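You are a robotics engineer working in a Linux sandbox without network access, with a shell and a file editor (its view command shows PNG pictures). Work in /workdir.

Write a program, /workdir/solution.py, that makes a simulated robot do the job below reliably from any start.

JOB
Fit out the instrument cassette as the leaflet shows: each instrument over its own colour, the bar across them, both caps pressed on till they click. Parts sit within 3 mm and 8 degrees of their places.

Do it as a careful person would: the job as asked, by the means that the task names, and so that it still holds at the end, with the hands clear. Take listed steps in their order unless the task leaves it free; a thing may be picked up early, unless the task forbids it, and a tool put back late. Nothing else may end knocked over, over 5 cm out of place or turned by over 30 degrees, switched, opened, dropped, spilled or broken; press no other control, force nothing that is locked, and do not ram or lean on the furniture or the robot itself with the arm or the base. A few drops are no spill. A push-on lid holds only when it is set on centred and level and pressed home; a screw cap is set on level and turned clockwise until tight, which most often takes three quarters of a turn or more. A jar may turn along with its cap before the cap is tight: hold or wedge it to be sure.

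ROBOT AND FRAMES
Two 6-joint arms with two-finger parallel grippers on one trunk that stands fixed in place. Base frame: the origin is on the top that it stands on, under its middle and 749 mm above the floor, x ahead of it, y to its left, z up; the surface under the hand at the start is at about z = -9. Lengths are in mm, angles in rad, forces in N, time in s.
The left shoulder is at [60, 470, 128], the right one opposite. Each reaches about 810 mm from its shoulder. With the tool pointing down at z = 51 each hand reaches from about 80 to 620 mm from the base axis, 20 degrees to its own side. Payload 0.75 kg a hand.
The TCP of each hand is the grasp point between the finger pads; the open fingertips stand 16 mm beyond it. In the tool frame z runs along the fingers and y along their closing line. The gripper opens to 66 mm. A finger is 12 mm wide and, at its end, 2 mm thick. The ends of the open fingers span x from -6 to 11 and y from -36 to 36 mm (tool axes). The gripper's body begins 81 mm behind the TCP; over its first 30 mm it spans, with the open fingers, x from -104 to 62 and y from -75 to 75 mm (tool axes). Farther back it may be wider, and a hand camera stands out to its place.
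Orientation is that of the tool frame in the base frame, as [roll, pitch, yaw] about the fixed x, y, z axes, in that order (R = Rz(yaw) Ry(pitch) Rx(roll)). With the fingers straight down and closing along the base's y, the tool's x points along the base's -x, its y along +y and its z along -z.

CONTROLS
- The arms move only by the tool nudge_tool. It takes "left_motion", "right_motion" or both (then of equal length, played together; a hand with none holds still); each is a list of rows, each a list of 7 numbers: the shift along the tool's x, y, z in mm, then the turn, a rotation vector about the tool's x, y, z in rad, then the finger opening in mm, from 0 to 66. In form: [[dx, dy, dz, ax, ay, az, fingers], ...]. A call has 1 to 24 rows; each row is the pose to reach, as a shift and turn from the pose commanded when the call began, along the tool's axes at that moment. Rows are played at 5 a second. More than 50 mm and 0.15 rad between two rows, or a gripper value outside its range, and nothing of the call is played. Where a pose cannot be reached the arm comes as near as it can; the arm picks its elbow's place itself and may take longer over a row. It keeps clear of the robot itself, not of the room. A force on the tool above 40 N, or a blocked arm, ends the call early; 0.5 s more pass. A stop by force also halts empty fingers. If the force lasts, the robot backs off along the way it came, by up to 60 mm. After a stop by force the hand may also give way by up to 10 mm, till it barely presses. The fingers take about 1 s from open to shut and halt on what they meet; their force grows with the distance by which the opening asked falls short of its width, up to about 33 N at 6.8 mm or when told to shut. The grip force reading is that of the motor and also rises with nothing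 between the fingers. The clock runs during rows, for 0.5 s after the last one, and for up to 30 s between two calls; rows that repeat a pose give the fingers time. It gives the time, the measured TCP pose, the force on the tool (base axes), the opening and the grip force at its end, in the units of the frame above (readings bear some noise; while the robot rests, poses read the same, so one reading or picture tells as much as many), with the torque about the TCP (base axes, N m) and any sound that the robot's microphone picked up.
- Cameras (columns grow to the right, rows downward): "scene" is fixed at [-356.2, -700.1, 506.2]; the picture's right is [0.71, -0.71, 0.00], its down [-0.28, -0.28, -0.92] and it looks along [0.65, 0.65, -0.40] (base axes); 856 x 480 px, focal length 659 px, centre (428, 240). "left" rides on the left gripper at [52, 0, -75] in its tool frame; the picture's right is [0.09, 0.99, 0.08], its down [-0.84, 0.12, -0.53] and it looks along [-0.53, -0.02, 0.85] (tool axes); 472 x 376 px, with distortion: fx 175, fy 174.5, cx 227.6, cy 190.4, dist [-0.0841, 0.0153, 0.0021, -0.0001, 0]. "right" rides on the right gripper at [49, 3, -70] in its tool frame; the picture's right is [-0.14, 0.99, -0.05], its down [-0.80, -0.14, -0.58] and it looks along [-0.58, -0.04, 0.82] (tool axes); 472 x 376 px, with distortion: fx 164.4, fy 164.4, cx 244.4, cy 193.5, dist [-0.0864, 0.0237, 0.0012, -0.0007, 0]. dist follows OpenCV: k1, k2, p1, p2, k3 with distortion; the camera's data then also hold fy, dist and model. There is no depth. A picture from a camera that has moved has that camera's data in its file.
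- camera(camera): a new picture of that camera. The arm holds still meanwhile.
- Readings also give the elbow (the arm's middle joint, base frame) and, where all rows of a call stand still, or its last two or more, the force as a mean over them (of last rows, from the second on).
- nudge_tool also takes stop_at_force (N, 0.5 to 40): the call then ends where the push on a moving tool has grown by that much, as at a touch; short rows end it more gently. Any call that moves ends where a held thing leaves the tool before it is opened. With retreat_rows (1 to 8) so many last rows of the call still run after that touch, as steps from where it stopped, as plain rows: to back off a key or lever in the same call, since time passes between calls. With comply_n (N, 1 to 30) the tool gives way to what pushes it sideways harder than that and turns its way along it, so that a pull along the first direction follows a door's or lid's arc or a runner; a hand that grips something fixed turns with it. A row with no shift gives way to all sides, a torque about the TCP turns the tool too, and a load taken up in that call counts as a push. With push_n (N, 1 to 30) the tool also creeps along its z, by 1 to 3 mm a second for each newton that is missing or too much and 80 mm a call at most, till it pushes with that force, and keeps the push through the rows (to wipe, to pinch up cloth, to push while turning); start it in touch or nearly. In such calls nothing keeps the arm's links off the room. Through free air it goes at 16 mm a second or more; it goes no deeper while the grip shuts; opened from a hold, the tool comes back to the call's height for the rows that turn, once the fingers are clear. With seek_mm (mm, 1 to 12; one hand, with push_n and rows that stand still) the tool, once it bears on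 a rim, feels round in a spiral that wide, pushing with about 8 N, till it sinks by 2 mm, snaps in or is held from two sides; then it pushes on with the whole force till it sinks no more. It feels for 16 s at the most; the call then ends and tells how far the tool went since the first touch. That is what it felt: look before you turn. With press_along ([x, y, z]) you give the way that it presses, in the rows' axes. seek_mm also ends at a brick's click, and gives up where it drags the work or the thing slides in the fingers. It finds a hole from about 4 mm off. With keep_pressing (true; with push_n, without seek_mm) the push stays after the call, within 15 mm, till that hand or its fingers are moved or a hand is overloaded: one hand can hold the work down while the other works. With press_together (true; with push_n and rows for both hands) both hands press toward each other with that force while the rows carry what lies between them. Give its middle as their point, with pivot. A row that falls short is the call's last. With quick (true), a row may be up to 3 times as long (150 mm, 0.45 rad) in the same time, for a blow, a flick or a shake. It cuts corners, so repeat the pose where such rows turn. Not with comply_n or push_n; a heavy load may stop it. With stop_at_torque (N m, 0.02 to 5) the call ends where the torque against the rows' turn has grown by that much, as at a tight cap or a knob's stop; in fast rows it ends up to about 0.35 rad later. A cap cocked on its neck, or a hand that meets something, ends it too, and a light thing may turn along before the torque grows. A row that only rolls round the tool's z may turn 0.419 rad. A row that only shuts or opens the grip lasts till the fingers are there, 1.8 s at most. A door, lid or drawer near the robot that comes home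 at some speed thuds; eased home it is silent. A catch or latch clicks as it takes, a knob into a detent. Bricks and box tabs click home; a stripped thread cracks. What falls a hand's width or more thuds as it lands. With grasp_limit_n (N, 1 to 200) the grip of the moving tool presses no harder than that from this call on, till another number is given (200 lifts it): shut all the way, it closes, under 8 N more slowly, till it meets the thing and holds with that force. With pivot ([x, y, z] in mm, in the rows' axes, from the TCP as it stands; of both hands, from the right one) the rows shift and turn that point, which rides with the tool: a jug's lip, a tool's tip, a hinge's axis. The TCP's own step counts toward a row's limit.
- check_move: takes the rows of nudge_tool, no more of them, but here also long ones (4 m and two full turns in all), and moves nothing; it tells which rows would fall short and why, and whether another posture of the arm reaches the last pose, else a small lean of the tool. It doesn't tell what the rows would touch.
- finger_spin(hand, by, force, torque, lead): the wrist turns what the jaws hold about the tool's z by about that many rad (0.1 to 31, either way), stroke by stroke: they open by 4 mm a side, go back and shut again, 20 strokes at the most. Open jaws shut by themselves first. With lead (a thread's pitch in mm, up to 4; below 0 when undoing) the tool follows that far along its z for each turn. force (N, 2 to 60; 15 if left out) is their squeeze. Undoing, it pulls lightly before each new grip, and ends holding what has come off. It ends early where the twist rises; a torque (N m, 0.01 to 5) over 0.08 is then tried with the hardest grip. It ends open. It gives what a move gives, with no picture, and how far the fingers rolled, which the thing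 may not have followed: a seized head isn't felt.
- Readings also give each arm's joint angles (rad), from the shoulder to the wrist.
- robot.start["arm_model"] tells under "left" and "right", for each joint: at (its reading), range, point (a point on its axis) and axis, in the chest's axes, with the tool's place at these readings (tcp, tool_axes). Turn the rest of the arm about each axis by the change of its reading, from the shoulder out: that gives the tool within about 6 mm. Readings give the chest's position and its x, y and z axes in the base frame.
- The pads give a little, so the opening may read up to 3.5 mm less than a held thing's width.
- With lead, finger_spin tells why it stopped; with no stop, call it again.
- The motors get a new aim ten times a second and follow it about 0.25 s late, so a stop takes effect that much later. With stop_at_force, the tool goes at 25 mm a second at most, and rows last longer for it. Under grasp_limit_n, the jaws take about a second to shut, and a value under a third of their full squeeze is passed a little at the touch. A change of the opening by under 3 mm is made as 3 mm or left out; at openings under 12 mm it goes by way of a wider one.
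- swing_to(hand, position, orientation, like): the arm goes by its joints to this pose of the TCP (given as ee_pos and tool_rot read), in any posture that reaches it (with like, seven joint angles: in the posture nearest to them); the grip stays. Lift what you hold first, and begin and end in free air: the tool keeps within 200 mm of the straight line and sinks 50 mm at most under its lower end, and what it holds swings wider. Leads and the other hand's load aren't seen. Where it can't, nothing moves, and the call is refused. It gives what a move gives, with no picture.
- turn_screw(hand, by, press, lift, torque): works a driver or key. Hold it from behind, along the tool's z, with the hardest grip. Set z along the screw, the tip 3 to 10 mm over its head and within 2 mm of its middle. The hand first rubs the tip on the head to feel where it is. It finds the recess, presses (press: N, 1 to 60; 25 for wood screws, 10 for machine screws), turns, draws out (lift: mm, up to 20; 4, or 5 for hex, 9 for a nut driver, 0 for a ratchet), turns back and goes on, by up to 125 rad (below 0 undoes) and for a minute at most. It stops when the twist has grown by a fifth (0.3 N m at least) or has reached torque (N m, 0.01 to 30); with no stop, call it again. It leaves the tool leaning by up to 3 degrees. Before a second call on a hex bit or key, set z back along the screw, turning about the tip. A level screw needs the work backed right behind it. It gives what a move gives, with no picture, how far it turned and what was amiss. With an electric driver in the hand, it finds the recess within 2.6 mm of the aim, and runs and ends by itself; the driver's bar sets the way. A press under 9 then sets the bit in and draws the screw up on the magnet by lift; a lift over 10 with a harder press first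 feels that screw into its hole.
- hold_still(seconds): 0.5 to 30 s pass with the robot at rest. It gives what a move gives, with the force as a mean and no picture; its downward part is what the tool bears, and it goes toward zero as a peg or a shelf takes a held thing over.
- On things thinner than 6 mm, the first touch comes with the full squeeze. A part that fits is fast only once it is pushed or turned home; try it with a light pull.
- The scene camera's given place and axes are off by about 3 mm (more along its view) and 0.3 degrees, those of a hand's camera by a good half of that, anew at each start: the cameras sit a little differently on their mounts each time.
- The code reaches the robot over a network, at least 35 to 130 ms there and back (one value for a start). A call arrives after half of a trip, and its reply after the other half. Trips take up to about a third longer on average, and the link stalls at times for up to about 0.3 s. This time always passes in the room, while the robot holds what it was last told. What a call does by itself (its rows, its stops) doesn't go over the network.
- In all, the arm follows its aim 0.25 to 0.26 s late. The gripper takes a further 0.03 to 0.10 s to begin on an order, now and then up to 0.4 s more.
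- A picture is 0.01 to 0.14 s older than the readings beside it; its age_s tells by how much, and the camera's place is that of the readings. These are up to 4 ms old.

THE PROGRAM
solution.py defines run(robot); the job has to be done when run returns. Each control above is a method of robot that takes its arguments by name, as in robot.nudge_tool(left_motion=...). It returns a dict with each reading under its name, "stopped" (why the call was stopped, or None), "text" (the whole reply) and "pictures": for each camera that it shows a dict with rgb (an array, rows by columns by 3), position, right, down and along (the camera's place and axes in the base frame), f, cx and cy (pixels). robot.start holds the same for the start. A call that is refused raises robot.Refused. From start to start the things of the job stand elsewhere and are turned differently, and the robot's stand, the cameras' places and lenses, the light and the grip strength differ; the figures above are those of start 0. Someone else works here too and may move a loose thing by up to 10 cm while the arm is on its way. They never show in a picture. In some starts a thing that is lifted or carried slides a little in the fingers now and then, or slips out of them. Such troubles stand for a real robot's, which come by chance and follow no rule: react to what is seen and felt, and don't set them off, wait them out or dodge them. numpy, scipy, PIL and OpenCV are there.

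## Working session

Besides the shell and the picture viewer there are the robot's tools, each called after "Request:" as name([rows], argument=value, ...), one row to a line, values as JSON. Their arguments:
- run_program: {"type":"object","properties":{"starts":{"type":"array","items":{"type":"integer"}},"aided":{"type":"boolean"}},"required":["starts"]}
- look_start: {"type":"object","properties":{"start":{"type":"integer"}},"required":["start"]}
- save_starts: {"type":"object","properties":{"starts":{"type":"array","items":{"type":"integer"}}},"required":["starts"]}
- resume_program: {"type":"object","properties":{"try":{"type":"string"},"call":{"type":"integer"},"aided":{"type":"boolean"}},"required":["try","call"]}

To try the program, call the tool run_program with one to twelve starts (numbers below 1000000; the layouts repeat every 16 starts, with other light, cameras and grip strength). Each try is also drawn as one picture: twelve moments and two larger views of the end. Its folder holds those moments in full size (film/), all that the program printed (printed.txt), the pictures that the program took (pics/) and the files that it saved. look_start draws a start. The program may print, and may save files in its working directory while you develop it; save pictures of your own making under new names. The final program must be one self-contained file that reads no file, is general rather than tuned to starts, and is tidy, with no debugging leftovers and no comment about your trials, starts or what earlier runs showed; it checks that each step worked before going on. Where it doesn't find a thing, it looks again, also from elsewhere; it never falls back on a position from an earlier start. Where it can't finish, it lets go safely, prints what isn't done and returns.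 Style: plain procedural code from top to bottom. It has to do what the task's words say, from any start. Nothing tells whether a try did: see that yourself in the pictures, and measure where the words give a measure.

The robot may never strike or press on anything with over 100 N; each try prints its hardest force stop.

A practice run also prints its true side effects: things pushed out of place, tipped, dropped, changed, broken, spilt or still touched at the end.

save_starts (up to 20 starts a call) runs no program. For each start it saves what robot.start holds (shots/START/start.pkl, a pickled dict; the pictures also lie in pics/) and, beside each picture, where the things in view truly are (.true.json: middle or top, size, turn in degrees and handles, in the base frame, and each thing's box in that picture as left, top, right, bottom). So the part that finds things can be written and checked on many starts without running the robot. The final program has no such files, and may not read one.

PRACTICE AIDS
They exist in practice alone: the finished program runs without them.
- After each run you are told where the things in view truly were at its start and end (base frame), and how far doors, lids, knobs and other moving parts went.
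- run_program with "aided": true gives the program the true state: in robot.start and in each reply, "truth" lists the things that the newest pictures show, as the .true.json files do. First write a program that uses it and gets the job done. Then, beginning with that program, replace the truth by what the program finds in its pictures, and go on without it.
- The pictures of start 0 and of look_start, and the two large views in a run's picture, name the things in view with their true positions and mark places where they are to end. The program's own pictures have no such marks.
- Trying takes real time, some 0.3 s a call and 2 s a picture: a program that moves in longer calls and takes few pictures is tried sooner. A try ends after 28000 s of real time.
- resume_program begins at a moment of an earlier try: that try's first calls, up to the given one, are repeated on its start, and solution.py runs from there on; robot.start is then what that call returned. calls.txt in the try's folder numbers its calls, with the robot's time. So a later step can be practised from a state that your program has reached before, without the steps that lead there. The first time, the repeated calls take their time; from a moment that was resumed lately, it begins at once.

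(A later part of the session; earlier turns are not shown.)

```bash
cd /workdir && cat src/30_camera.py src/40_cassette.py src/50_obstacles.py
```

```text
# ---------------------------------------------------------------- pictures

def camera_pose(picture, errors, table):
    hand = picture["hand"]
    return (arm_base(hand, errors, table) @ forward_kinematics(hand, picture["joints"] + errors[:6])
            @ ARMS[hand]["mount"] @ pose(errors[6:9], errors[9:12]))


def stated_pose(picture):
    axes = np.column_stack([picture["right"], picture["down"], picture["along"]])
    return pose(picture["position"], turn_of(axes))


def look(hand):
    """A picture from a hand's camera, with the camera's true pose as its "view"."""
    arm = ARMS[hand]
    reply = WORLD["robot"].camera(camera=hand)
    picture = dict(reply["pictures"][hand], hand=hand, width=WORLD["reply"][hand + "_gripper_width"])
    picture["joints"] = inverse_kinematics(hand, stated_pose(picture) @ inverse(arm["mount"]))
    picture["view"] = camera_pose(picture, arm["errors"], WORLD["table"])
    picture["tool"] = tool_pose(hand, picture["joints"])
    picture["id"] = sum(e[0] == "pic" for e in LOG)  #DBG
    LOG.append(("pic", dict(picture), reply.get("truth")))  #DBG
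    picture["free"] = free_of_fingers(picture)
    picture["colour"] = balanced(picture)
    return picture


def project(picture, points):
    """Pixels of points given in the camera's frame; far outside where they are not in view."""
    depth = np.maximum(points[..., 2], 1e-3)
    x, y = points[..., 0] / depth, points[..., 1] / depth
    r2 = np.minimum(x * x + y * y, 9)
    k1, k2, p1, p2, k3 = picture["dist"]
    gain = 1 + r2 * (k1 + r2 * (k2 + r2 * k3))
    column = picture["f"] * (x * gain + 2 * p1 * x * y + p2 * (r2 + 2 * x * x)) + picture["cx"]
    row = picture["fy"] * (y * gain + p1 * (r2 + 2 * y * y) + 2 * p2 * x * y) + picture["cy"]
    return np.where(r2[..., None] < 9, np.stack([column, row], -1) - 0.5, -1e4)


def rays(picture, pixels):
    """Directions of pixels in the camera's frame, scaled to a depth of 1."""
    lens = np.array([[picture["f"], 0, picture["cx"] - 0.5],
                     [0, picture["fy"], picture["cy"] - 0.5], [0, 0, 1]])
    flat = cv2.undistortPointsIter(np.asarray(pixels, float).reshape(-1, 1, 2), lens,
                                   np.array(picture["dist"], float), None, None, (3, 30, 1e-6))
    return np.c_[flat[:, 0], np.ones(len(flat))]


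def sample(image, pixels, outside=0):
    pixels = pixels.astype(np.float32)
    return cv2.remap(image, pixels[..., 0], pixels[..., 1], cv2.INTER_CUBIC, borderValue=outside)


def free_of_fingers(picture):
    """An image that is 1 where the fingers leave the view free."""
    free = np.pad(np.ones(np.subtract(picture["rgb"].shape[:2], 4), np.float32), 2)
    to_camera = inverse(picture["view"]) @ picture["tool"]
    for side in (-1, 1):
        sections = [[(x, side * (picture["width"] / 2 + y), z) for x in (x0, x1) for y in (y0, y1)]
                    for z, x0, x1, y0, y1 in FINGER]
        for front, back in zip(sections, sections[1:]):
            pixels = project(picture, apply(to_camera, front + back))
            hull = cv2.convexHull(np.int32(16 * pixels[pixels[:, 0] > -1e3]))
            cv2.fillConvexPoly(free, hull, 0, shift=4)
    free[int(picture["cy"] + 0.6 * picture["fy"]):] = 0
    return cv2.erode(free, np.ones((3, 3)))


def balanced(picture):
    """The picture's colours, scaled so that the table, as this camera has seen it, is (1, 1, 1)."""
    rgb, arm = picture["rgb"].astype(np.float32) + 1, ARMS[picture["hand"]]
    light = rgb.mean(2)
    tints = rgb / light[..., None]
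    table = apply(inverse(picture["view"]), np.dstack(np.meshgrid(range(100, 470, 15), range(-450, 550, 15), 0)))
    pixels = project(picture, table)
    seen = (sample(picture["free"], pixels) > 0.9) & (length(table) < 2 * picture["view"][2, 3])
    arm["tints"] = np.vstack([arm["tints"], sample(tints, pixels)[seen]])[:20000]
    tint = np.median(arm["tints"], axis=0)
    lit = (picture["free"] > 0) & (light > 0.6 * np.percentile(light[picture["free"] > 0], 80))
    bare = lit & (length(tints - tint) < 0.08)
    return rgb / np.float32(tint * np.median(light[bare if bare.any() else lit]))


# ---------------------------------------------------------------- the cassette

def find_holes(picture, view):
    """Small dark round spots, as points on the cassette's floor seen from view in its frame."""
    reach = np.arange(-170, 170, 0.5)
    xs, ys = view[0, 3] + 60 * view[0, 2] + reach, view[1, 3] + 60 * view[1, 2] + reach
    floor = np.dstack(np.meshgrid(xs, ys, 0))
    grey = np.log(picture["rgb"].mean(2, dtype=np.float32) + 8)
    flat = sample(grey, project(picture, apply(inverse(view), floor)))
    spots = cv2.GaussianBlur(flat, (0, 0), 3.6) - cv2.GaussianBlur(flat, (0, 0), 1.8)
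    peaks = (spots == cv2.dilate(spots, np.ones((7, 7)))) & (spots > 0.015) & (flat > 3)
    j, i = np.add(np.nonzero(peaks[1:-1, 1:-1]), 1)
    xx = spots[j, i + 1] + spots[j, i - 1] - 2 * spots[j, i] - 1e-9
    yy = spots[j + 1, i] + spots[j - 1, i] - 2 * spots[j, i] - 1e-9
    xy = (spots[j + 1, i + 1] + spots[j - 1, i - 1] - spots[j + 1, i - 1] - spots[j - 1, i + 1]) / 4
    holes = np.c_[xs[i] - (spots[j, i + 1] - spots[j, i - 1]) / (4 * xx),
                  ys[j] - (spots[j + 1, i] - spots[j - 1, i]) / (4 * yy)]
    return holes[xx * yy - xy ** 2 > 0.22 * (xx + yy) ** 2]


def hole_kinds(cells):
    """For cells of the grid: 1 where a hole lies open, -1 where none shows, else 0."""
    x, y = np.moveaxis(FIRST_HOLE + cells * HOLE_PITCH, -1, 0)
    y, by_slots = abs(y), abs(x - SLOTS[3]) < 95
    covered = (abs(y - 41) < 3) | ((y > 51) & (abs((x - SLOTS[0] + 13) % 26 - 13) < 9))
    outside = np.any((cells < 0) | (cells >= HOLE_COUNT), axis=-1)
    none = outside | (by_slots & covered) | ((x > 92) & (abs(y - 14) < 3))
    return np.where(none, -1, ~(by_slots & (y > 44)))


def count_off(picture, view, cells):
    """The whole number of cells by which a grid fit is off, going by holes and colour patches."""
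    scale = WORLD["scale"]
    shifts = np.array(list(itertools.product(range(-30, 31), range(-22, 23))))
    surprise = length((view - inverse(WORLD["cassette"]) @ picture["view"])[:2, 3] + shifts * HOLE_PITCH * scale)
    doubt = (hole_kinds(cells + shifts[:, None]) < 0).sum(1) + 3.5 * np.log(0.5 + np.minimum(surprise, 25))
    likely = np.argsort(doubt)[:60]
    edges = np.array([(1, -0.5), (1, 0.5), (-1, -0.5), (-1, 0.5), (-0.5, 1), (0.5, 1), (-0.5, -1), (0.5, -1)])
    middles = np.array(list(itertools.product(SLOTS, (-PATCH_ROW, PATCH_ROW))))
    light = []
    for margin in (-2.5, 2.5):
        spots = (middles[:, None] + edges * np.add((10.5, 15.5), margin)).reshape(-1, 2)
        spots = np.pad(spots - shifts[likely, None] * HOLE_PITCH, ((0, 0), (0, 0), (0, 1))) * scale
        light.append(sample(picture["rgb"].min(2), project(picture, apply(inverse(view), spots))))
    doubt = doubt[likely] - 0.5 * (light[1] > 1.3 * light[0] + 8).sum(1)
    picture["votes"] = shifts[likely[doubt.argmin()]], np.sort(doubt)[:2].round(), len(cells)  #DBG
    return shifts[likely[doubt.argmin()]]


def locate_cassette(picture, rough=False):
    """The camera's pose in the cassette's frame, from the grid of holes in its floor, or None.

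    Unless rough, the camera's height and tilt are trusted and few holes suffice.
    """
    pitch, first = HOLE_PITCH * WORLD["scale"], FIRST_HOLE * WORLD["scale"]
    view = inverse(WORLD["cassette"]) @ picture["view"]
    holes = find_holes(picture, view)
    holes = holes[np.all(abs(holes) < (np.inf if rough else 8 - first), axis=1)]
    if len(holes) < 20:
        return None
    sight = apply(inverse(view), np.c_[holes, np.zeros(len(holes))])
    sight /= sight[:, 2:]
    crowd = cKDTree(holes).query_ball_point(holes, 15, return_length=True)
    seed = holes[np.argmax(np.minimum(crowd, 12) - length(holes - view[:2, 3]) / 40)]
    distance = length(holes - seed)

    # Turn, size and phase of the grid around the seed.
    radius = 20 if rough else 70
    near = (holes - seed)[distance < radius] @ (1, 1j)
    zooms = np.arange(0.8, 1.25, 0.02) if rough else [1]
    tries = np.outer(zooms, np.exp(1j * np.arange(-0.75, 0.75, 0.4 / radius))).ravel()
    turned = np.outer(tries, near)
    waves = np.exp(2j * np.pi * np.dstack([turned.real, turned.imag]) / pitch).mean(1)
    best = abs(waves).sum(1).argmax()
    onto = first + pitch * np.round((seed - first) / pitch) - pitch * np.angle(waves[best]) / (2 * np.pi)
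    view = pose((*-seed, 0)) @ view
    view[:3, 3] *= abs(tries[best])
    view = pose((*onto, 0), (0, 0, np.angle(tries[best]))) @ view

    # Fit the pose to ever more holes, then count off which holes they are.
    spread = [9, 9, 30, 0.1, 0.1, 0.1] if rough else [3, 3, 0.3, 0.001, 0.001, 0.03]
    for limit in (20, 30, 45, 70, 110, 400, None) if rough else (70, 400, None):
        down = sight @ view[:3, :3].T
        cells = (view[:2, 3] - down[:, :2] * view[2, 3] / down[:, 2:] - first) / pitch
        on_grid = length(cells - cells.round()) < (0.2 if limit else 0.1)
        cells = cells.round()
        if limit:
            on_grid &= distance < limit
        else:
            shift = count_off(picture, view, cells[on_grid])
            view, cells = pose((*shift * pitch, 0)) @ view, cells + shift
            on_grid &= hole_kinds(cells) > 0
        if on_grid.sum() < (6 if limit else 80 if rough else 20):
            return None
        grid = np.c_[first + pitch * cells[on_grid], np.zeros(on_grid.sum())] - view[:3, 3]

        def misfit(x):
            seen = apply(inverse(pose(x[:3], x[3:])), grid) @ view[:3, :3]
            return (seen[:, :2] / seen[:, 2:] - sight[on_grid, :2]).ravel() * picture["f"] / 0.1

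        x = solve(misfit, spread, rounds=2 if limit else 4)
        view = pose(view[:3, 3] + x[:3], x[3:]) @ pose(-view[:3, 3]) @ view
    picture["fit"] = [on_grid.sum()]  #DBG
    return view


def fit_errors(pictures):
    """Explain the cassette's pose in all these pictures; return each picture's misfit."""
    cassette, count = WORLD["cassette"], len(ARM_ERRORS)

    def unpack(x):
        errors = dict(zip(SIDES, x[5:].reshape(2, count)))
        return cassette @ pose((x[0], x[1], 0), (0, 0, x[2])), x[3], 1 + x[4], errors

    def misfit(x):
        place, table, scale, errors = unpack(x)
        rows = []
        for picture in pictures:
            view = inverse(place) @ camera_pose(picture, errors[picture["hand"]], table)
            turn = view[:3, :3] @ picture["located"][:3, :3].T
            rows += [(view[:3, 3] - picture["located"][:3, 3] * scale) / 0.2,
                     turn[(2, 0, 1), (1, 2, 0)] / 0.0007]
        return np.ravel(rows)

    start = np.r_[0, 0, 0, WORLD["table"], WORLD["scale"] - 1, ARMS["left"]["errors"], ARMS["right"]["errors"]]
    x = solve(misfit, np.r_[300, 300, 1, 15, 0.04, ARM_ERRORS, ARM_ERRORS], 4, start)
    WORLD["cassette"], WORLD["table"], WORLD["scale"], errors = unpack(x)
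    for hand in SIDES:
        ARMS[hand]["errors"] = errors[hand]
    return abs(misfit(x)).reshape(-1, 6).max(1)


def drawn_in(hand, tool, margin=0.12):
    """The pose, moved toward the shoulder as far as is needed to reach it."""
    toward = (shoulder(hand) - tool[:3, 3]) * (1, 1, 0)
    for share in np.arange(0, 0.6, 0.02):
        if reachable(hand, pose(toward * share) @ tool, margin):
            break
    return pose(toward * share) @ tool


def sight_cassette(hand, tool, pictures):
    """Look at the cassette from a tool pose and improve the calibration with what is seen."""
    follow(hand, [drawn_in(hand, tool)])
    picture = look(hand)
    view = locate_cassette(picture, rough=True)
    if view is None:
        note("no cassette", picture["id"])  #DBG
        return False
    view[:3, 3] /= WORLD["scale"]
    pictures.append(dict(picture, located=view))
    m = fit_errors(pictures)
    note("cal", picture["id"], picture["votes"], picture["fit"][0], m.max(), m[-1], WORLD["scale"], WORLD["table"])  #DBG
    return True


def calibrate():
    """Find the cassette and, from views of it all round, the errors of both arms."""
    # Aim along and across the cassette, lean ahead and to the hand's side, yaw, distance.
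    views = [(60, 0, 0, 0.1, 0, 100), (70, -30, -0.45, 0, 1.5, 90), (10, 0, -0.25, 0.5, 3.1, 110),
             (90, -40, 0.2, 0.1, 3.1, 85), (90, -30, -0.1, -0.3, 1.5, 85),
             (40, 20, -0.4, 0.3, 0, 85), (-30, 0, -0.2, 0.55, -1.5, 130), (90, 10, 0, 0, -1.5, 80)]
    pictures = []
    for hand, side in SIDES.items():
        for x, y in ((300, 80), (300, 200), (300, -40), (200, 120), (390, 120)):
            if sight_cassette(hand, pointing_down((x, y * side + 50 * (side < 0), 120)), pictures):
                break
        else:
            raise RuntimeError("the cassette was not found")
        for along, across, ahead, aside, yaw, distance in views:
            aim = apply(WORLD["cassette"], (-along * side, across, 0))
            tool = pointing_down(aim, -yaw * side, (ahead, aside * side)) @ pose((-15, 0, -distance))
            sight_cassette(hand, tool, pictures)
        follow(hand, [drawn_in(hand, raised(tool_pose(hand), 70))])
        park(hand)
    misfits = fit_errors(pictures)
    note("misfits", misfits, WORLD["cassette"][:3, 3], np.degrees(yaw_of(WORLD["cassette"])))  #DBG
    for h in SIDES: note(h, ARMS[h]["errors"] * np.where(ARM_ERRORS < 1, 1000, 1))  #DBG
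    LOG.append(("cal", [(p["id"], p["located"]) for p in pictures], {k: v for k, v in WORLD.items() if k not in ("robot", "reply")}, {h: dict(a) for h, a in ARMS.items()}))  #DBG
    return pictures


def slot_colours(pictures):
    """The instruments in the order of the colour patches that these pictures of the cassette show."""
    patches = np.array([[(x, y, 0) for x in SLOTS] for y in (-PATCH_ROW, PATCH_ROW)])
    colours = []
    for picture in pictures:
        pixels = project(picture, apply(inverse(picture["located"]), patches))
        colours.append(np.where(sample(picture["free"], pixels)[..., None] > 0.9, sample(picture["colour"], pixels), np.nan))
    colours = np.nanmedian(np.vstack(colours), axis=0, keepdims=True)
    hue, saturation, value = cv2.cvtColor(colours, cv2.COLOR_RGB2HSV)[0].T
    note("patches", hue, saturation, value)  #DBG
    match = [(kind != "black") * saturation * value ** 0.5 * np.cos(np.radians(hue - np.mean(KINDS[kind].hues)))
             for kind in INSTRUMENTS]
    return [INSTRUMENTS[i] for i in linear_sum_assignment(np.transpose(match), maximize=True)[1]]


# ---------------------------------------------------------------- obstacles

def stereo_points(first, second):
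    """World points of the corners that two pictures from nearby places share."""
    greys = [cv2.cvtColor(picture["rgb"], cv2.COLOR_RGB2GRAY) for picture in (first, second)]
    corners = cv2.goodFeaturesToTrack(greys[0], 900, 0.01, 4)
    if corners is None:
        return np.zeros((0, 3))
    origin, ray = first["view"][:3, 3], rays(first, corners) @ first["view"][:3, :3].T
    guess = project(second, apply(inverse(second["view"]), origin + 330 * ray)).astype(np.float32)
    tracked, found, _ = cv2.calcOpticalFlowPyrLK(*greys, corners, guess[:, None].copy(), winSize=(11, 11),
                                                 maxLevel=2, flags=cv2.OPTFLOW_USE_INITIAL_FLOW)
    other = rays(second, tracked) @ second["view"][:3, :3].T
    across = np.cross(ray, other)
    depth = (np.cross(second["view"][:3, 3] - origin, other) * across).sum(1) / (length(across) ** 2 + 1e-12)
    points = origin + ray * depth[:, None]
    miss = length(project(second, apply(inverse(second["view"]), points)) - tracked[:, 0])
    return points[(found[:, 0] > 0) & (miss < 0.6) & (depth > 140) & (depth < 600)]


def find_leaflets(points):
    """The leaning sheets among these points, each as the corners of a wedge that holds it."""
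    points = points[(points[:, 2] > 45) & (points[:, 2] < 330) & (points[:, 0] > 380)]
    chance, wedges = np.random.default_rng(0), []
    while len(points) >= 25:
        terms, sheet = np.c_[np.ones(len(points)), points[:, 1:]], np.zeros(len(points), bool)
        for _ in range(400):
            three = chance.choice(len(points), 3, replace=False)
            plane = np.linalg.lstsq(terms[three], points[three, 0], rcond=None)[0]
            on = abs(terms @ plane - points[:, 0]) < 10
            ys = np.sort(points[on, 1])
            gaps = ys[:-1][np.diff(ys) > 70] + 1
            on &= np.searchsorted(gaps, points[:, 1]) == np.searchsorted(gaps, points[three[0], 1])
            if abs(plane[1]) < 0.8 and -0.1 < plane[2] < 1 and on.sum() > sheet.sum():
                sheet = on
        if sheet.sum() < 25:
            break
        plane = np.linalg.lstsq(terms[sheet], points[sheet, 0], rcond=None)[0]
        ends = points[sheet, 1].min() - 25, points[sheet, 1].max() + 25
        wedges.append([(plane @ (1, y, z) + back, y, z) for y in ends for z in (0, 300) for back in (0, 300)])
        note("leaflet", sheet.sum(), len(points), plane, np.array(ends), points[sheet, 2].max())  #DBG
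        points = points[(points[:, 1] < ends[0]) | (points[:, 1] > ends[1])]
    return wedges


def look_ahead(hand):
    """Stereo points of what stands behind the work area on this hand's side."""
    side, pictures = SIDES[hand], []
    for y in (-25, -55):
        follow(hand, [pointing_down((360, y + 210 * side, 190), lean=(-1.05, 0))])
        pictures.append(look(hand))
    park(hand)
    return stereo_points(*pictures)


def fixtures():
    """The leaflets, the robot's pole and the bases of its arms, each as corners of a hull."""
    ring = np.exp(2j * np.pi * (np.arange(8) + 0.5) / 8)
    columns = [(0, 62, 150), (0, 35, 700)]
    columns += [(complex(*shoulder(hand)[:2]), *size) for hand in SIDES for size in ((106, 20), (72, 190))]
    return WORLD["leaflets"] + [[(c.real, c.imag, z) for c in centre + radius * ring for z in (0, top)]
                                for centre, radius, top in columns]


def rack_rails(parts):
    """The two rails on which the instruments lie side by side, each as corners of a box."""
    places = [part["place"] for part in parts if part["kind"] in INSTRUMENTS]
    if len(places) < 3:
        return []
    middles = np.array([place[:3, 3] for place in places])
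    rack = min(places, key=lambda place: abs(apply(inverse(place), middles)[:, 0]).sum())
    across = apply(inverse(rack), middles)[:, 1]
    size, middle = (14, np.ptp(across) + 40, 9.5), (across.min() + across.max()) / 2
    return [apply(rack, box(size, (x * WORLD["scale"], middle, 0))) for x in (-40, 40)]


def cassette_box(size, shift=(0, 0, -FLOOR_HEIGHT)):
    return apply(WORLD["cassette"], box(size, shift) * WORLD["scale"])


def occupied(but=None):
    """The hulls of the fixtures, the cassette and the known parts."""
    parts = [extent(part["kind"], part["place"], 3) for part in WORLD["parts"] if part is not but]
    return fixtures() + [cassette_box((296, 186, 23))] + parts


def note_obstacles(but=None):
    """Note the faces of all that the hand must miss, and how much extra room each one needs."""
    hulls = [extent(part["kind"], part["place"]) for part in WORLD["parts"] if part is not but]
    hulls += WORLD["rails"]
    hulls += [cassette_box(size, (x, 0, 0)) for x in POSTS for size in ((12, 12, BAR_SEAT), (8, 8, POST_TOP))]
    hulls += [cassette_box((5, 179, 23), (141.5 * side, 0, 0)) for side in (-1, 1)]
    hulls += [cassette_box((288, 5, 23), (0, 87 * side, 0)) for side in (-1, 1)]
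    WORLD["obstacles"] = [(ConvexHull(hull), room) for group, room in ((hulls, 0), (fixtures(), 7)) for hull in group]


@functools.lru_cache(maxsize=None)
def hand_points(opening):
    """Points on the fingers and on the body of the hand, in its tool frame."""
    fingers = []
    for z in (*range(16, -30, -5), -38, -52, -68):
        x0, x1, y0, y1 = (np.interp(-z, -FINGER[:, 0], column) for column in FINGER.T[1:])
        fingers += [(x, side * (opening / 2 + y), z)
                    for side in (-1, 1) for x in (x0, 0, x1) for y in (y0, y1)]
    body = [point for spans in HAND_BODY
            for point in itertools.product(*(np.linspace(a, b, 2 + (b - a) // 45) for a, b in spans))]
    return np.array(fingers), np.array(body)


def clearance(hand, tool, opening, load=()):
    """The room, up to 15 mm, that is left round the hand and the points of a load in it."""
    fingers, body = (apply(tool, points) for points in hand_points(round(opening)))
    waist, lift = joints_for(hand, tool)[:2]
    elbow = apply(pose(shoulder(hand), (0, 0, waist)) @ pose(turn=(0, lift, 0)), [(-22, -30, 320), (-22, 30, 320)])
    points = np.vstack([fingers, body, apply(tool, np.reshape(load, (-1, 3)))])
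    room = min(15, body[:, 2].min() - 20)

    # The walls ahead and to the left stand some way beyond all that lay on the table.
    away = np.vstack([points, elbow])[:, None, :2] - WORLD["indoors"]
    room = min(room, (56 - away - 0.14 * abs(away[..., ::-1])).max(1).min())
    WORLD["tight"] = "wall/table"  #DBG
    low, high = points.min(0) - 25, points.max(0) + 25
    for hull, extra in WORLD["obstacles"]:
        if np.all(hull.min_bound < high) and np.all(hull.max_bound > low):
            if (points @ hull.equations[:, :3].T + hull.equations[:, 3]).max(1).min() - extra < room: WORLD["tight"] = str(np.r_[hull.min_bound, hull.max_bound].astype(int)) + str((points @ hull.equations[:, :3].T + hull.equations[:, 3]).max(1).argmin()) + "/%d/%d" % (len(fingers), len(fingers) + len(body))  #DBG
            room = min(room, (points @ hull.equations[:, :3].T + hull.equations[:, 3]).max(1).min() - extra)
    return room


def keel(kind):
    """Points along the middle of a part's underside, from end to end."""
    return np.outer(np.linspace(-0.5, 0.5, 12), size_of(kind) * (1, 0, 0))


def travel(hand, goal, opening=None):
    """Go from a pose clear of the table to another, by the plainest way that is free."""
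    start, width = tool_pose(hand), WORLD["reply"][hand + "_gripper_width"]
    load, routes = ARMS[hand]["load"], []
    load = apply(load["held"], keel(load["part"]["kind"])) if load else ()
    for height in (0, 110, 160):
        ends = [drawn_in(hand, raised(end, max(height - end[2, 3], 0))) for end in (start, goal)]
        middle = (ends[0][:3, 3] + ends[1][:3, 3]) / 2
        detours = [[drawn_in(hand, pose((x, min(middle[1], 380), middle[2]) - end[:3, 3]) @ end) for end in ends] for x in (330, 250)]
        routes += [ends[:1] + detour + ends[1:] if height else detour for detour in [[]] + detours]
    rooms = []
    for route in routes:
        knots = [joints_for(hand, tool) for tool in (start, *route, goal)]
        steps = [q for a, b in zip(knots, knots[1:]) for q in np.linspace(a, b, 2 + int(length((a - b) * (9, 9, 9, 4, 4, 3))))]
        room = [clearance(hand, tool_pose(hand, q), max(width, opening or 0), load) for q in steps]
        rooms.append(min(room) if all(reachable(hand, tool, 0.02) for tool in route) else -np.inf)
        if rooms[-1] > min(8, room[0] - 2, room[-1] - 2):
            break
    if len(rooms) > 1 or rooms[0] < 8: note("travel", np.array(rooms))  #DBG
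    if max(rooms) < 0: clearance(hand, tool_pose(hand, steps[np.argmin(room)]), max(width, opening or 0), load); note("tight", np.argmin(room), len(room), np.array(room)[[0, -1]], WORLD["tight"], start[:3, 3], goal[:3, 3])  #DBG
    follow(hand, routes[np.argmax(rooms)] + [goal], opening)


def park(hand):
    """Take a hand that is clear of the table to its own side, and renew its command there."""
    travel(hand, pointing_down((320, 370 * SIDES[hand], 210)), WIDE_OPEN)
    aim = forward_kinematics(hand, ARMS[hand]["command"])
    take_readings(WORLD["robot"].swing_to(
        hand=hand, position=aim[:3, 3].tolist(), like=WORLD["reply"][hand + "_joint angles"],
        orientation=Rotation.from_matrix(aim[:3, :3]).as_euler("xyz").tolist()))


def take_turn(hand):
    """Get the other hand out of the way."""
    if WORLD["working"] != hand:
        park(WORLD["working"])
    WORLD["working"] = hand
```

```bash
cd /workdir && cat src/55_outline.py src/60_parts.py src/65_plan.py
```

```text
# ---------------------------------------------------------------- measuring a part

def size_of(kind):
    return np.multiply(KINDS[kind].size, WORLD["scale"])


def middle_of(kind, place):
    return apply(place, size_of(kind) * (0, 0, 0.5))


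def circle(radius, x=0, z=0):
    ring = radius * np.exp(2j * np.pi * np.arange(24) / 24)
    return np.c_[x + ring.real, ring.imag, np.full(24, z)]


def shape_of(kind):
    """The corners of a part's convex pieces, and those of the rims that show on its top."""
    size, rims = KINDS[kind].size, []
    if kind in INSTRUMENTS:
        sections = (-54, 2.5), (-47, 5.5), (47, 5.5), (54, 2.5)
        solids = [np.vstack([circle(radius, 5.5, x)[:, ::-1] for x, radius in sections])]
    elif kind == "comb":
        teeth = [(x, 13, 8) for x in TEETH] + [(x, 7.8, 3) for x in (-88.4, 88.4)]
        solids = [box((*size[:2], 9.3))] + [
            np.vstack([box((foot, size[1], 17), (x, 0, 0)), box((top, *size[1:]), (x, 0, 0))])
            for x, foot, top in teeth]
    elif kind == "pot":
        solids, rims = [np.vstack([circle(14, z=0.5), circle(14, z=32)])], [circle(11.5, z=size[2])]
    elif kind == "cap":
        solids, rims = [np.vstack([circle(9.8), circle(9.6, z=size[2])])], [circle(9.5, z=size[2])]
    elif kind == "dispenser":
        solids, rims = [box(size)], [box(size)[1::2], circle(7.5, z=size[2])]
    else:
        solids, rims = [box(size)], [circle(4.3, x, size[2]) for x in (-104, 104) if kind == "bar"]
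    return [[corners * WORLD["scale"] for corners in group] for group in (solids, rims)]


def outline(kind, place, eye):
    """Points on a part's edges as seen from eye, the edges' directions, and which are on rims."""
    def shadow(points):
        offsets = apply(place, points) - eye
        return offsets[:, :2] @ (1, 1j) * (place[2, 3] - eye[2]) / np.minimum(offsets[:, 2], -1)

    solids, rims = shape_of(kind)
    rims = [rim for rim in rims if apply(inverse(place), eye)[2] > rim[0, 2] + 30]
    borders, points, directions = [], [], []
    for corners in solids + rims:
        flat = shadow(corners)
        border = corners[cv2.convexHull(np.float32([flat.real, flat.imag]).T, returnPoints=False)[:, 0]]
        sides = np.roll(border, -1, axis=0) - border
        starts = np.r_[0, np.cumsum(abs(shadow(border + sides) - shadow(border)))]
        spots = np.interp(np.arange(0.7, starts[-1], max(1.5, starts[-1] / 400)), starts, range(len(starts)))
        index = spots.astype(int)
        directions.append(sides[index] / length(sides[index])[:, None])
        points.append(border[index] + sides[index] * (spots - index)[:, None])
        borders.append(shadow(border))
    on_rim = np.concatenate([np.full(len(group), i >= len(solids)) for i, group in enumerate(points)])
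    points, directions = np.vstack(points), np.vstack(directions)
    outside = shadow(points) - 0.8j * np.exp(1j * np.angle(shadow(points + directions) - shadow(points)))
    shows = np.ones(len(points), bool)
    for border in borders[:len(solids)]:
        shows &= np.any(((outside[:, None] - border) * (np.roll(border, -1) - border).conj()).imag < 0, axis=1)
    shows |= on_rim
    return points[shows], directions[shows], on_rim[shows]


def find_edges(picture, kind, place, reach, floor):
    """For the points on a part's edges that are in view above floor, the best match in reach."""
    to_camera = inverse(picture["view"]) @ place
    points, directions, on_rim = outline(kind, place, picture["view"][:3, 3])
    pixels = project(picture, apply(to_camera, points))
    normals = (project(picture, apply(to_camera, points + 0.1 * directions)) - pixels)[:, ::-1] * (-1, 1)
    normals /= length(normals)[:, None] + 1e-9
    span = np.maximum(reach * picture["f"] / length(apply(to_camera, points)), 1.5)[:, None]
    steps = np.arange(-np.ceil(span.max()) - 1.5, np.ceil(span.max()) + 2, 0.5)
    lines = pixels[:, None] + normals[:, None] * steps[:, None]
    colours, free = sample(picture["colour"], lines), sample(picture["free"], lines) > 0.9

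    # Coloured and grey parts stand out in a known way. At rims and round white parts any change counts.
    profile = colours @ KINDS[kind].contrast - 5 * (kind in GREY) * np.ptp(colours, axis=2)
    shades = np.log(np.maximum(colours, 0) + 0.2) @ SHADES
    any_change = on_rim[:, None] | (kind in WHITE)
    drop = np.where(any_change, length(shades[:, :-3] - shades[:, 3:]), profile[:, :-3] - profile[:, 3:])
    drop, steps = drop * (free[:, :-3] & free[:, 3:]), steps[:-3] + 0.75
    best = (drop / (1 + (steps / span) ** 4))[:, 1:-1].argmax(1) + 1
    before, peak, after = (drop[np.arange(len(best)), best + i] for i in (-1, 0, 1))
    offsets = steps[best] + np.clip(0.25 * (after - before) / (abs(2 * peak - before - after) + 1e-9), -0.5, 0.5)
    seen = np.all(free[:, len(steps) // 2 - 1:len(steps) // 2 + 4], axis=1) & (points[:, 2] > floor)
    seen &= ~on_rim | (reach <= 3)
    return {"picture": picture, "points": points[seen], "normals": normals[seen], "strength": peak[seen],
            "pixels": (pixels + normals * offsets[:, None])[seen], "at_end": abs(directions[seen, 0]) < 0.95}


def fit_part(pictures, kind, place, spread, reaches=(6, 3, 1.5), frame=None, floor=-1):
    """Fit a part's pose, free by spread about a frame (a level one by default), to its edges.

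    Returns the pose and its support: the share of the edges in view that show sharply.
    """
    frame = levelled(place) if frame is None else frame
    offset, x = inverse(frame) @ place, np.zeros(7)
    for reach in reaches:
        edges = [find_edges(picture, kind, place, reach, floor) for picture in pictures]
        weights = np.clip(np.concatenate([edge["strength"] for edge in edges]) / SHARP_EDGE, 0.01, 1)
        if len(weights) < 12:
            return place, 0

        def misfit(x):
            moved, misses = frame @ pose(x[:3], x[3:6]) @ offset, []
            for edge in edges:
                pixels = project(edge["picture"], apply(inverse(edge["picture"]["view"]) @ moved, edge["points"]))
                misses.append(((pixels - edge["pixels"]) * edge["normals"]).sum(1) + x[6])
            return np.concatenate(misses) * weights / 0.4

        x = solve(misfit, np.r_[spread, 0.1] + 1e-6, 3, x)
        place = frame @ pose(x[:3], x[3:6]) @ offset
    sharp = weights ** 2 * (abs(misfit(x)) < 2.2 * weights)
    at_end = np.concatenate([edge["at_end"] for edge in edges])
    WORLD["edges"] = edges, x, misfit(x)  #DBG
    return place, np.mean([sharp[group].sum() / (group.sum() + 1) for group in (at_end, ~at_end)])


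# ---------------------------------------------------------------- finding the parts

def likeness(colours, kind):
    """How much each of these balanced colours looks like a kind of part, from 0 to 1."""
    hue, saturation, value = cv2.split(cv2.cvtColor(np.maximum(colours, 0), cv2.COLOR_RGB2HSV))
    _, hues, saturations, values, _ = KINDS[kind]
    hue = (hue - np.mean(hues) + 180) % 360 + np.mean(hues) - 180
    misses = ((hue - np.clip(hue, *hues)) * np.maximum(saturation, 0.15) / 3,
              (saturation - np.clip(saturation, *saturations)) / (0.02 + 0.12 * np.clip(saturation, *saturations)),
              (value / np.clip(value + 1e-3, *values) - 1) / 0.15)
    return np.exp(-sum(miss ** 2 for miss in misses)).astype(np.float32)


def overhead_views(pictures, grid):
    """For each picture, its colours at the points of a grid and how well it sees them."""
    views = []
    for picture in pictures:
        pixels = project(picture, apply(inverse(picture["view"]), grid))
        away = picture["view"][:3, 3] - grid
        weight = (sample(picture["free"], pixels) > 0.9) * (away[..., 2] / length(away)) ** 5
        views.append((sample(picture["colour"], pixels), weight))
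    return views


def extent(kind, place, margin=0):
    """The corners of a box round a part, an instrument's tips included."""
    size = (158, 15, 11) if kind in INSTRUMENTS else np.add(KINDS[kind].size, (0, 0, 13 * (kind == "bur holder")))
    return apply(place, box(np.multiply(size, WORLD["scale"]) + 2 * margin, (0, 0, -margin)))


def best_matches(alike, clutter, size):
    """Score, cell and yaw of the best spots that are alike over this size and clear around it."""
    cells = np.argwhere(alike - 0.8 * cv2.GaussianBlur(clutter, (0, 0), size[1] / 2) > 0.25)[:, ::-1]
    cells = np.r_[cells[::1 + len(cells) // 6000], [(0, 0)]]
    along, (end, side) = np.linspace(-1, 1, 12), size[:2] / 2 + 7
    middle = along * (size[0] / 2 - size[1] / 4)
    lines = np.r_[middle + 1j * (size[1] / 2 - 3.5) * (-1) ** np.arange(12),
                  middle + 1j * side, middle - 1j * side, 2j * along + end, 2j * along - end] / MAP_CELL
    yaws, scores = np.arange(0, np.pi, 6 / size[0]), []
    for probes in np.outer(np.exp(1j * yaws), lines):
        probes = cells[:, None] + np.c_[probes.real, probes.imag]
        around = sample(clutter, probes[:, 12:]).reshape(-1, 2, 2, 12).mean(3).max(2)
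        scores.append(sample(alike, probes[:, :12]).mean(1) - around @ (0.6, 0.2))
    yaws, scores, matches = yaws[np.argmax(scores, axis=0)], np.max(scores, axis=0), []
    while scores.max() > 0.15 and len(matches) < 6:
        best = scores.argmax()
        matches.append((scores[best], cells[best], yaws[best]))
        away = (cells - cells[best]) @ (1, 1j) * np.exp(-1j * yaws[best]) * MAP_CELL
        scores[(abs(away.real) < end) & (abs(away.imag) < side)] = 0
    return matches


def spot_parts(pictures, kinds, taken, least=0.45):
    """Kind and pose of those of these parts that show well enough on the table, off the taken hulls."""
    xs, ys = np.arange(10, 720, MAP_CELL), np.arange(-560, 720, MAP_CELL)
    views = {z: overhead_views(pictures, np.dstack(np.meshgrid(xs, ys, z))) for z in (11, 21)}
    vacant, found = np.ones((len(ys), len(xs)), np.float32), []
    for kind in sorted(kinds, key=list(KINDS).index):
        for hull in taken:
            cv2.fillConvexPoly(vacant, cv2.convexHull(np.int32((np.array(hull)[:, :2] - (xs[0], ys[0])) / MAP_CELL)), 0)
        size = size_of(kind)
        foot = RACK_HEIGHT * WORLD["scale"] * (kind in INSTRUMENTS)
        colours, weights = zip(*views[11 if foot + size[2] < 22 else 21])
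        shares = np.float32(weights / (sum(weights) + 0.02))
        clutter = alike = sum(likeness(c, kind) * share for c, share in zip(colours, shares))
        if kind in ("bar", "dispenser", "cap"):
            gaudy = sum((np.ptp(c, axis=2) > 0.3 * c.max(2)) * share for c, share in zip(colours, shares))
            clutter = np.maximum(alike, 1.3 * gaudy)
        candidates, neighbours = [], [place[:3, 3] for other, place in found if other in INSTRUMENTS]
        for score, (i, j), yaw in best_matches(alike * vacant, clutter, size):
            place = pose((xs[i], ys[j], foot), (0, 0, yaw))
            best = [k for k in np.argsort(-shares[:, j, i])[:3] if shares[k, j, i] > 0]
            place = best_fit([pictures[best[0]]], kind, nearby(kind, place), freedom(kind, place))[0]
            fits = [fit_part([pictures[k]], kind, place, freedom(kind, place)) for k in best]
            support = np.average([fit[1] for fit in fits], weights=shares[best, j, i])
            if kind == "black" and neighbours:
                support *= 1 - 0.3 * (length(np.array(neighbours) - place[:3, 3]).min() > 150)
            candidates.append((score ** 0.5 * support, max(fits, key=lambda fit: fit[1])[0]))
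        score, place = max(candidates, key=lambda candidate: candidate[0], default=(0, None))
        note("spot", kind, *["%.2f@%d,%d" % (c[0], *c[1][:2, 3]) for c in sorted(candidates, key=lambda c: -c[0])[:3]])  #DBG
        if score > 0.45:
            found.append((kind, right_way_round(pictures, kind, place) if kind in INSTRUMENTS else place))
            taken = [extent(kind, place, 4)]
    return found


def nearby(kind, place):
    """Poses round a rough one, close enough together for a fit to start from."""
    if KINDS[kind].size[0] > 100:
        return [place @ pose((x, 0, 0)) for x in (0, -12, 12, -25, 25)]
    yaws = (0,) if kind in ROUND else (0, 0.5, -0.5)
    return [pose(place[:3, 3] + (x, y, 0), (0, 0, yaw)) @ pose(-place[:3, 3]) @ place
            for x, y in ((0, 0), (6, 0), (-6, 0), (0, 6), (0, -6)) for yaw in yaws]


def best_fit(pictures, kind, guesses, spread):
    """The best pose and its support among fits that start from these guesses."""
    best = guesses[0], 0
    for guess in guesses:
        best = max(best, fit_part(pictures, kind, guess, spread), key=lambda fit: fit[1])
        if best[1] > 0.88:
            break
    return best


def freedom(kind, place):
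    """How far the shift and turn of a part that lies at rest may differ from a rough guess."""
    if kind in INSTRUMENTS:
        return 10, 10, 0.1, 0, 0.003, 0.2
    return 10, 10, 0.05, 0, 0, 0.2 * (kind not in ROUND or abs(place[2, 2]) < 0.9)


def how_it_lies(pictures, kind, rough):
    """Pose and support of a part that lies near a rough pose, on any face and on top of anything."""
    size, grid = size_of(kind), np.arange(-150, 150, MAP_CELL)
    slim = size[0] > 100
    faces = [(0, 0, 0)] + [(np.pi / 2 * i, 0, 0) for i in (1, 2, 3)][:0 if kind in INSTRUMENTS else 1 if kind == "bar" else 3]
    faces += [(0, np.pi / 2 * i, 0) for i in (1, 3) if kind == "bur holder"]
    middle, spread = middle_of(kind, rough), (8, 8, 5, 0.02 * (kind not in INSTRUMENTS), 0.1 if slim else 0.02)
    best = fit_part(pictures, kind, rough, (*spread, freedom(kind, rough)[5]))
    for z in (7, 17, 27, 37):
        views = overhead_views(pictures, np.dstack(np.meshgrid(middle[0] + grid, middle[1] + grid, z)))
        alike = np.float32(sum(likeness(c, kind) * (w > 0) for c, w in views) / (sum(w > 0 for _, w in views) + 0.01))
        within = np.hypot(*np.meshgrid(grid, grid)) < 25 + 0.6 * size[0]
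        for _, cell, yaw in best_matches(alike * within, alike, size)[:1]:
            for face, other in itertools.product(faces, (0, 1, -1, 2)[:3 if slim else 4]):
                frame = pose((*middle[:2] + grid[cell], z), (0, 0, yaw + other * np.pi / 4 * (not slim)))
                guess = frame @ pose((15 * other * slim, 0, 0), face) @ pose(size * (0, 0, -0.5))
                fit = fit_part(pictures, kind, guess, (*spread, freedom(kind, guess)[5]), (9, 6, 3, 1.5), frame)
                WORLD.setdefault("tried", []).append((fit, face, z))  #DBG
                best = max(best, fit, key=lambda fit: fit[1])
    return best


def right_way_round(pictures, kind, place):
    """An instrument's pose, turned end for end if its steel tips show that it lies that way."""
    if kind == "red":
        tips = np.r_[72 + 6 * np.exp(1j * np.r_[0.7:2.4:10j, -0.7:-2.4:10j]), -77:-68:6j]
    else:
        bends = TIPS.get(kind, BENT_TIP)
        tips = np.concatenate([np.linspace(a, b, 8) for a, b in zip(bends, bends[1:])])
        tips = np.r_[tips, -tips.conj()]
    plane = np.dstack(np.meshgrid(np.arange(-90, 90, 0.5), np.arange(-16, 16, 0.5), 5.5)) * WORLD["scale"]
    spots = 2 * (np.outer((1, -1), tips) + 90 + 16j)
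    votes = np.zeros(2)
    for picture in pictures:
        pixels = project(picture, apply(inverse(picture["view"]) @ place, plane))
        light = np.log(np.maximum(sample(picture["colour"], pixels).mean(2), 0) + 0.2)
        lines = abs(light - cv2.GaussianBlur(light, (0, 0), 3))
        seen = cv2.erode(sample(picture["free"], pixels), np.ones((15, 15))) > 0.9
        votes += sample((np.minimum(lines, 0.15) - 0.015) * seen, np.dstack([spots.real, spots.imag])).mean(1)
    note("way", kind, 100 * votes)  #DBG
    return place @ pose(turn=(0, 0, np.pi * votes.argmax()))


# ---------------------------------------------------------------- planning

def grips_of(kind):
    """Ways to hold a part: cost, fingertips' place on it, yaw of the hand, width held."""
    size, ways = size_of(kind), (0, np.pi)
    if kind in INSTRUMENTS:
        return [(abs(x) / 30, (x, 0, -2.5), yaw, size[1]) for x in (0, -12, 12, -23, 23) for yaw in ways]
    if kind == "comb":
        return [(abs(x * np.cos(yaw) + 2) / 10 - 1.1, (x * WORLD["scale"], 0, 8), yaw, size[1]) for x in TEETH for yaw in ways]
    if kind == "bar":
        return [(abs(x - 40) / 25, (-x * np.cos(yaw), 0, 2), yaw, size[1]) for x in (40, 60, 80, 0, -50) for yaw in ways]
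    if kind == "bur holder":
        return [(1.5 * (i % 2), (0, 0, 12), i * np.pi / 2, size[1 - i % 2]) for i in range(4)]
    count, height = {"dispenser": (4, 12), "pot": (12, 13), "cap": (12, 3)}[kind]
    return [(0, (0, 0, height), 2 * np.pi * i / count, size[1]) for i in range(count)]


def turned_copies(kind, place):
    """The poses in which a part looks the same as in this one."""
    count = 1 if kind in INSTRUMENTS else {"dispenser": 4, "pot": 12, "cap": 12}.get(kind, 2)
    return [place @ pose(turn=(0, 0, 2 * np.pi * i / count)) for i in range(count)]


def overlook(hand, part, tool, shift=(0, 0, 0)):
    """A free pose, as like this one of the tool as may be, from which its camera takes in a part."""
    middle, size = middle_of(part["kind"], part["place"]), size_of(part["kind"])[0]
    aims = [pose(middle - tool[:3, 3]) @ tool]
    aims += [pointing_down(middle, yaw_of(tool) + np.pi + turn, (lean, 0))
             for turn in (0, 0.7, -0.7, 1.5, -1.5, 3.1) for lean in (0, -0.35)]
    best = None, -np.inf
    for (rank, aim), share in itertools.product(enumerate(aims), (1, 0.6, 0.2)):
        wanted = aim @ pose(np.multiply(shift, share) + (0.25 * size - 20, 0, -90 - 0.3 * size))
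        stand = drawn_in(hand, wanted)
        merit = min(clearance(hand, stand, WIDE_OPEN), 10) - length(stand[:3, 3] - wanted[:3, 3]) / 20
        best = max(best, (stand, merit + 4 * share - 0.5 * rank + 100 * reachable(hand, stand)), key=lambda b: b[1])
        if best[1] > 113.5 - 0.5 * rank:
            break
    return best[0]


def strain(hand, tool, opening):
    """The cost of being near joint limits or obstacles at a pose and above it; inf if too near."""
    joints = np.array([joints_for(hand, raised(tool, height)) for height in (0, 60)])
    margin = np.minimum(joints - JOINT_LOW, JOINT_HIGH - joints).min()
    if margin < 0.07:
        return np.inf
    room = min(clearance(hand, raised(tool, height), opening) for height in (0, 30))
    if room < -4:
        return np.inf
    return 6 * max(0, 0.35 - margin) + 0.15 * max(0, 8 - room) + 2 * max(0, 1.5 - room)


def robot_agrees(hand, poses, opening):
    """Whether the robot, which keeps clear of its own body, would go through these poses."""
    if "robot" not in WORLD: return True  #DBG
    knots = [joints_for(hand, tool) for tool in poses]
    path = [*np.linspace(ARMS[hand]["command"], knots[0], 6)[1:], *knots[1:]]
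    reply = WORLD["robot"].check_move(**rows_for(hand, path, opening))
    if reply.get(hand + " hand would fall short"): note("refused", reply["text"][:120])  #DBG
    return not reply.get(hand + " hand would fall short")


def upright_options(part):
    """Ways to come at an upright part: cost, the tool's pose on it before and after gripping, width, gap.

    A part that is not a rod tips to follow fingers that lean sideways.
    """
    rod = part["kind"] in INSTRUMENTS
    for (cost, spot, yaw, width), pitch, lean in itertools.product(grips_of(part["kind"]), PITCHES, LEANS):
        tips = pointing_down(np.add(spot, (0, 0, 5 * abs(pitch))), yaw)
        back, pivot = pose(turn=(0, pitch, 0)) @ pose((0, 0, -TCP_TO_TIP)), 8 * rod
        leaning = (raised(tips, 0.4 * width * abs(lean) * (not rod))
                   @ pose((0, 0, -pivot), (lean, 0, 0)) @ pose((0, 0, pivot)) @ back)
        cost += 5 * pitch ** 2 + 1.5 * max(0, -pitch) + (5 * abs(lean) if rod else 9 * abs(lean) ** 0.5)
        yield {"cost": cost, "approach": leaning, "grip": leaning if rod else tips @ back,
               "width": width, "gap": PICK_GAP, "rest": pose()}


def righting_options(part):
    """Ways to take up a part that has fallen over and rest it on an edge, from where it tips toward upright.

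    The hand leans one way to grip and the other way to let go. A long part that cannot be
    gripped lengthwise is rolled over sideways.
    """
    kind, size, place = part["kind"], size_of(part["kind"]), part["place"]
    corners = np.vstack(shape_of(kind)[0])
    by_tooth = kind == "comb" and place[2, 2] > -0.6
    spots = [np.multiply((x, 0, 16.5), WORLD["scale"]) for x in TEETH[1:5]] if by_tooth else [size * (0, 0, 0.5)]
    for spot, quarter in itertools.product(spots, range(4)):
        base = pointing_down(spot, quarter * np.pi / 2)
        if size[0] > 100 and not by_tooth:
            tips = inverse(place) @ pointing_down(apply(place, spot) + (0, 0, 3), yaw_of(place) + np.pi * (quarter // 2))
            swings = [(tips, (0.78 * (-1) ** quarter, 0, 0), 0)]
        elif abs((place @ base)[2, 1]) < 0.4 and (quarter % 2 or not by_tooth):
            plumb = np.arctan2(-(place @ base)[2, 0], -(place @ base)[2, 2])
            swings = [(base @ pose(turn=(0, plumb - np.sign(plumb) * lean, 0)),
                       (0, np.sign(plumb) * min(1.25 - lean, abs(plumb) - lean), 0), 3 * abs(lean - 0.6))
                      for lean in (0.45, 0.6, 0.75)]
        else:
            continue
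        for tips, turn, cost in swings:
            grip = tips @ pose((0, 0, 3 - TCP_TO_TIP))
            rest = pointing_down((0, 0, 0)) @ pose(turn=turn) @ inverse(grip)
            rest = pose(turn=(0, 0, -yaw_of(rest))) @ pose(-middle_of(kind, rest)) @ rest
            width = 13 * WORLD["scale"] if by_tooth else np.ptp(apply(inverse(grip), corners)[:, 1])
            yield {"cost": cost + abs(spot[0]) / 10, "approach": grip, "grip": grip, "width": width,
                   "gap": 7 if by_tooth else PICK_GAP, "rest": raised(rest, -apply(rest, corners)[:, 2].min())}


def plan_move(part, places):
    """The best way for one hand to take a part to one of these poses, or None."""
    best, targets = {"cost": np.inf}, [copy for place in places for copy in turned_copies(part["kind"], place)]
    options = upright_options(part) if upright(part["place"]) else righting_options(part)
    for option, hand in itertools.product(sorted(options, key=lambda option: option["cost"]), SIDES):
        if option["cost"] > best["cost"] - 0.3:
            break
        pick, opening = part["place"] @ option["approach"], option["width"] + option["gap"]
        cost = option["cost"] + strain(hand, pick, opening)
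        if cost >= best["cost"] - 0.05:
            continue
        costs = [cost + strain(hand, target @ option["rest"] @ option["grip"], option["width"] + RELEASE_GAP)
                 for target in targets]
        if min(costs) < best["cost"] - 0.05 and robot_agrees(hand, [raised(pick, 60), pick], opening):
            best = dict(option, part=part, hand=hand, cost=min(costs), target=targets[np.argmin(costs)] @ option["rest"])
    return best if "hand" in best else None


def free_places(part, near):
    """A few poses on the bare table with room all round the part, as near to a point as there are."""
    hulls = [ConvexHull(np.array(hull)[:, :2]) for hull in occupied(but=part) + WORLD["rails"]]
    spots, places = itertools.product(range(160, 450, 20), range(-320, 401, 20)), []
    for spot in sorted(spots, key=lambda spot: length(np.subtract(spot, near))):
        if len(places) < 12 and all(length(place[:2, 3] - spot) > 70 for place in places):
            for yaw in np.arange(4) * np.pi / 4 if size_of(part["kind"])[0] > 30 else (0, np.pi / 4):
                line = apply(pose((*spot, 0), (0, 0, yaw)), keel(part["kind"]))[:, :2]
                if all((line @ hull.equations[:, :2].T + hull.equations[:, 2]).max(1).min() > 42 for hull in hulls):
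                    places.append(pose((*spot, 0), (0, 0, yaw)))
    return places


def plan_step(part, seat):
    """A move that takes a part into a seat or else to a handier place on the table, or None."""
    note_obstacles(but=part)
    target = WORLD["cassette"] @ seat
    plan = upright(part["place"]) and plan_move(part, [target])
    if plan:
        return dict(plan, seat=inverse(WORLD["cassette"]) @ plan["target"])
    plan = plan_move(part, free_places(part, target[:2, 3] - (170, 0)))
    return plan and dict(plan, seat=None, cost=plan["cost"] + 30)
```

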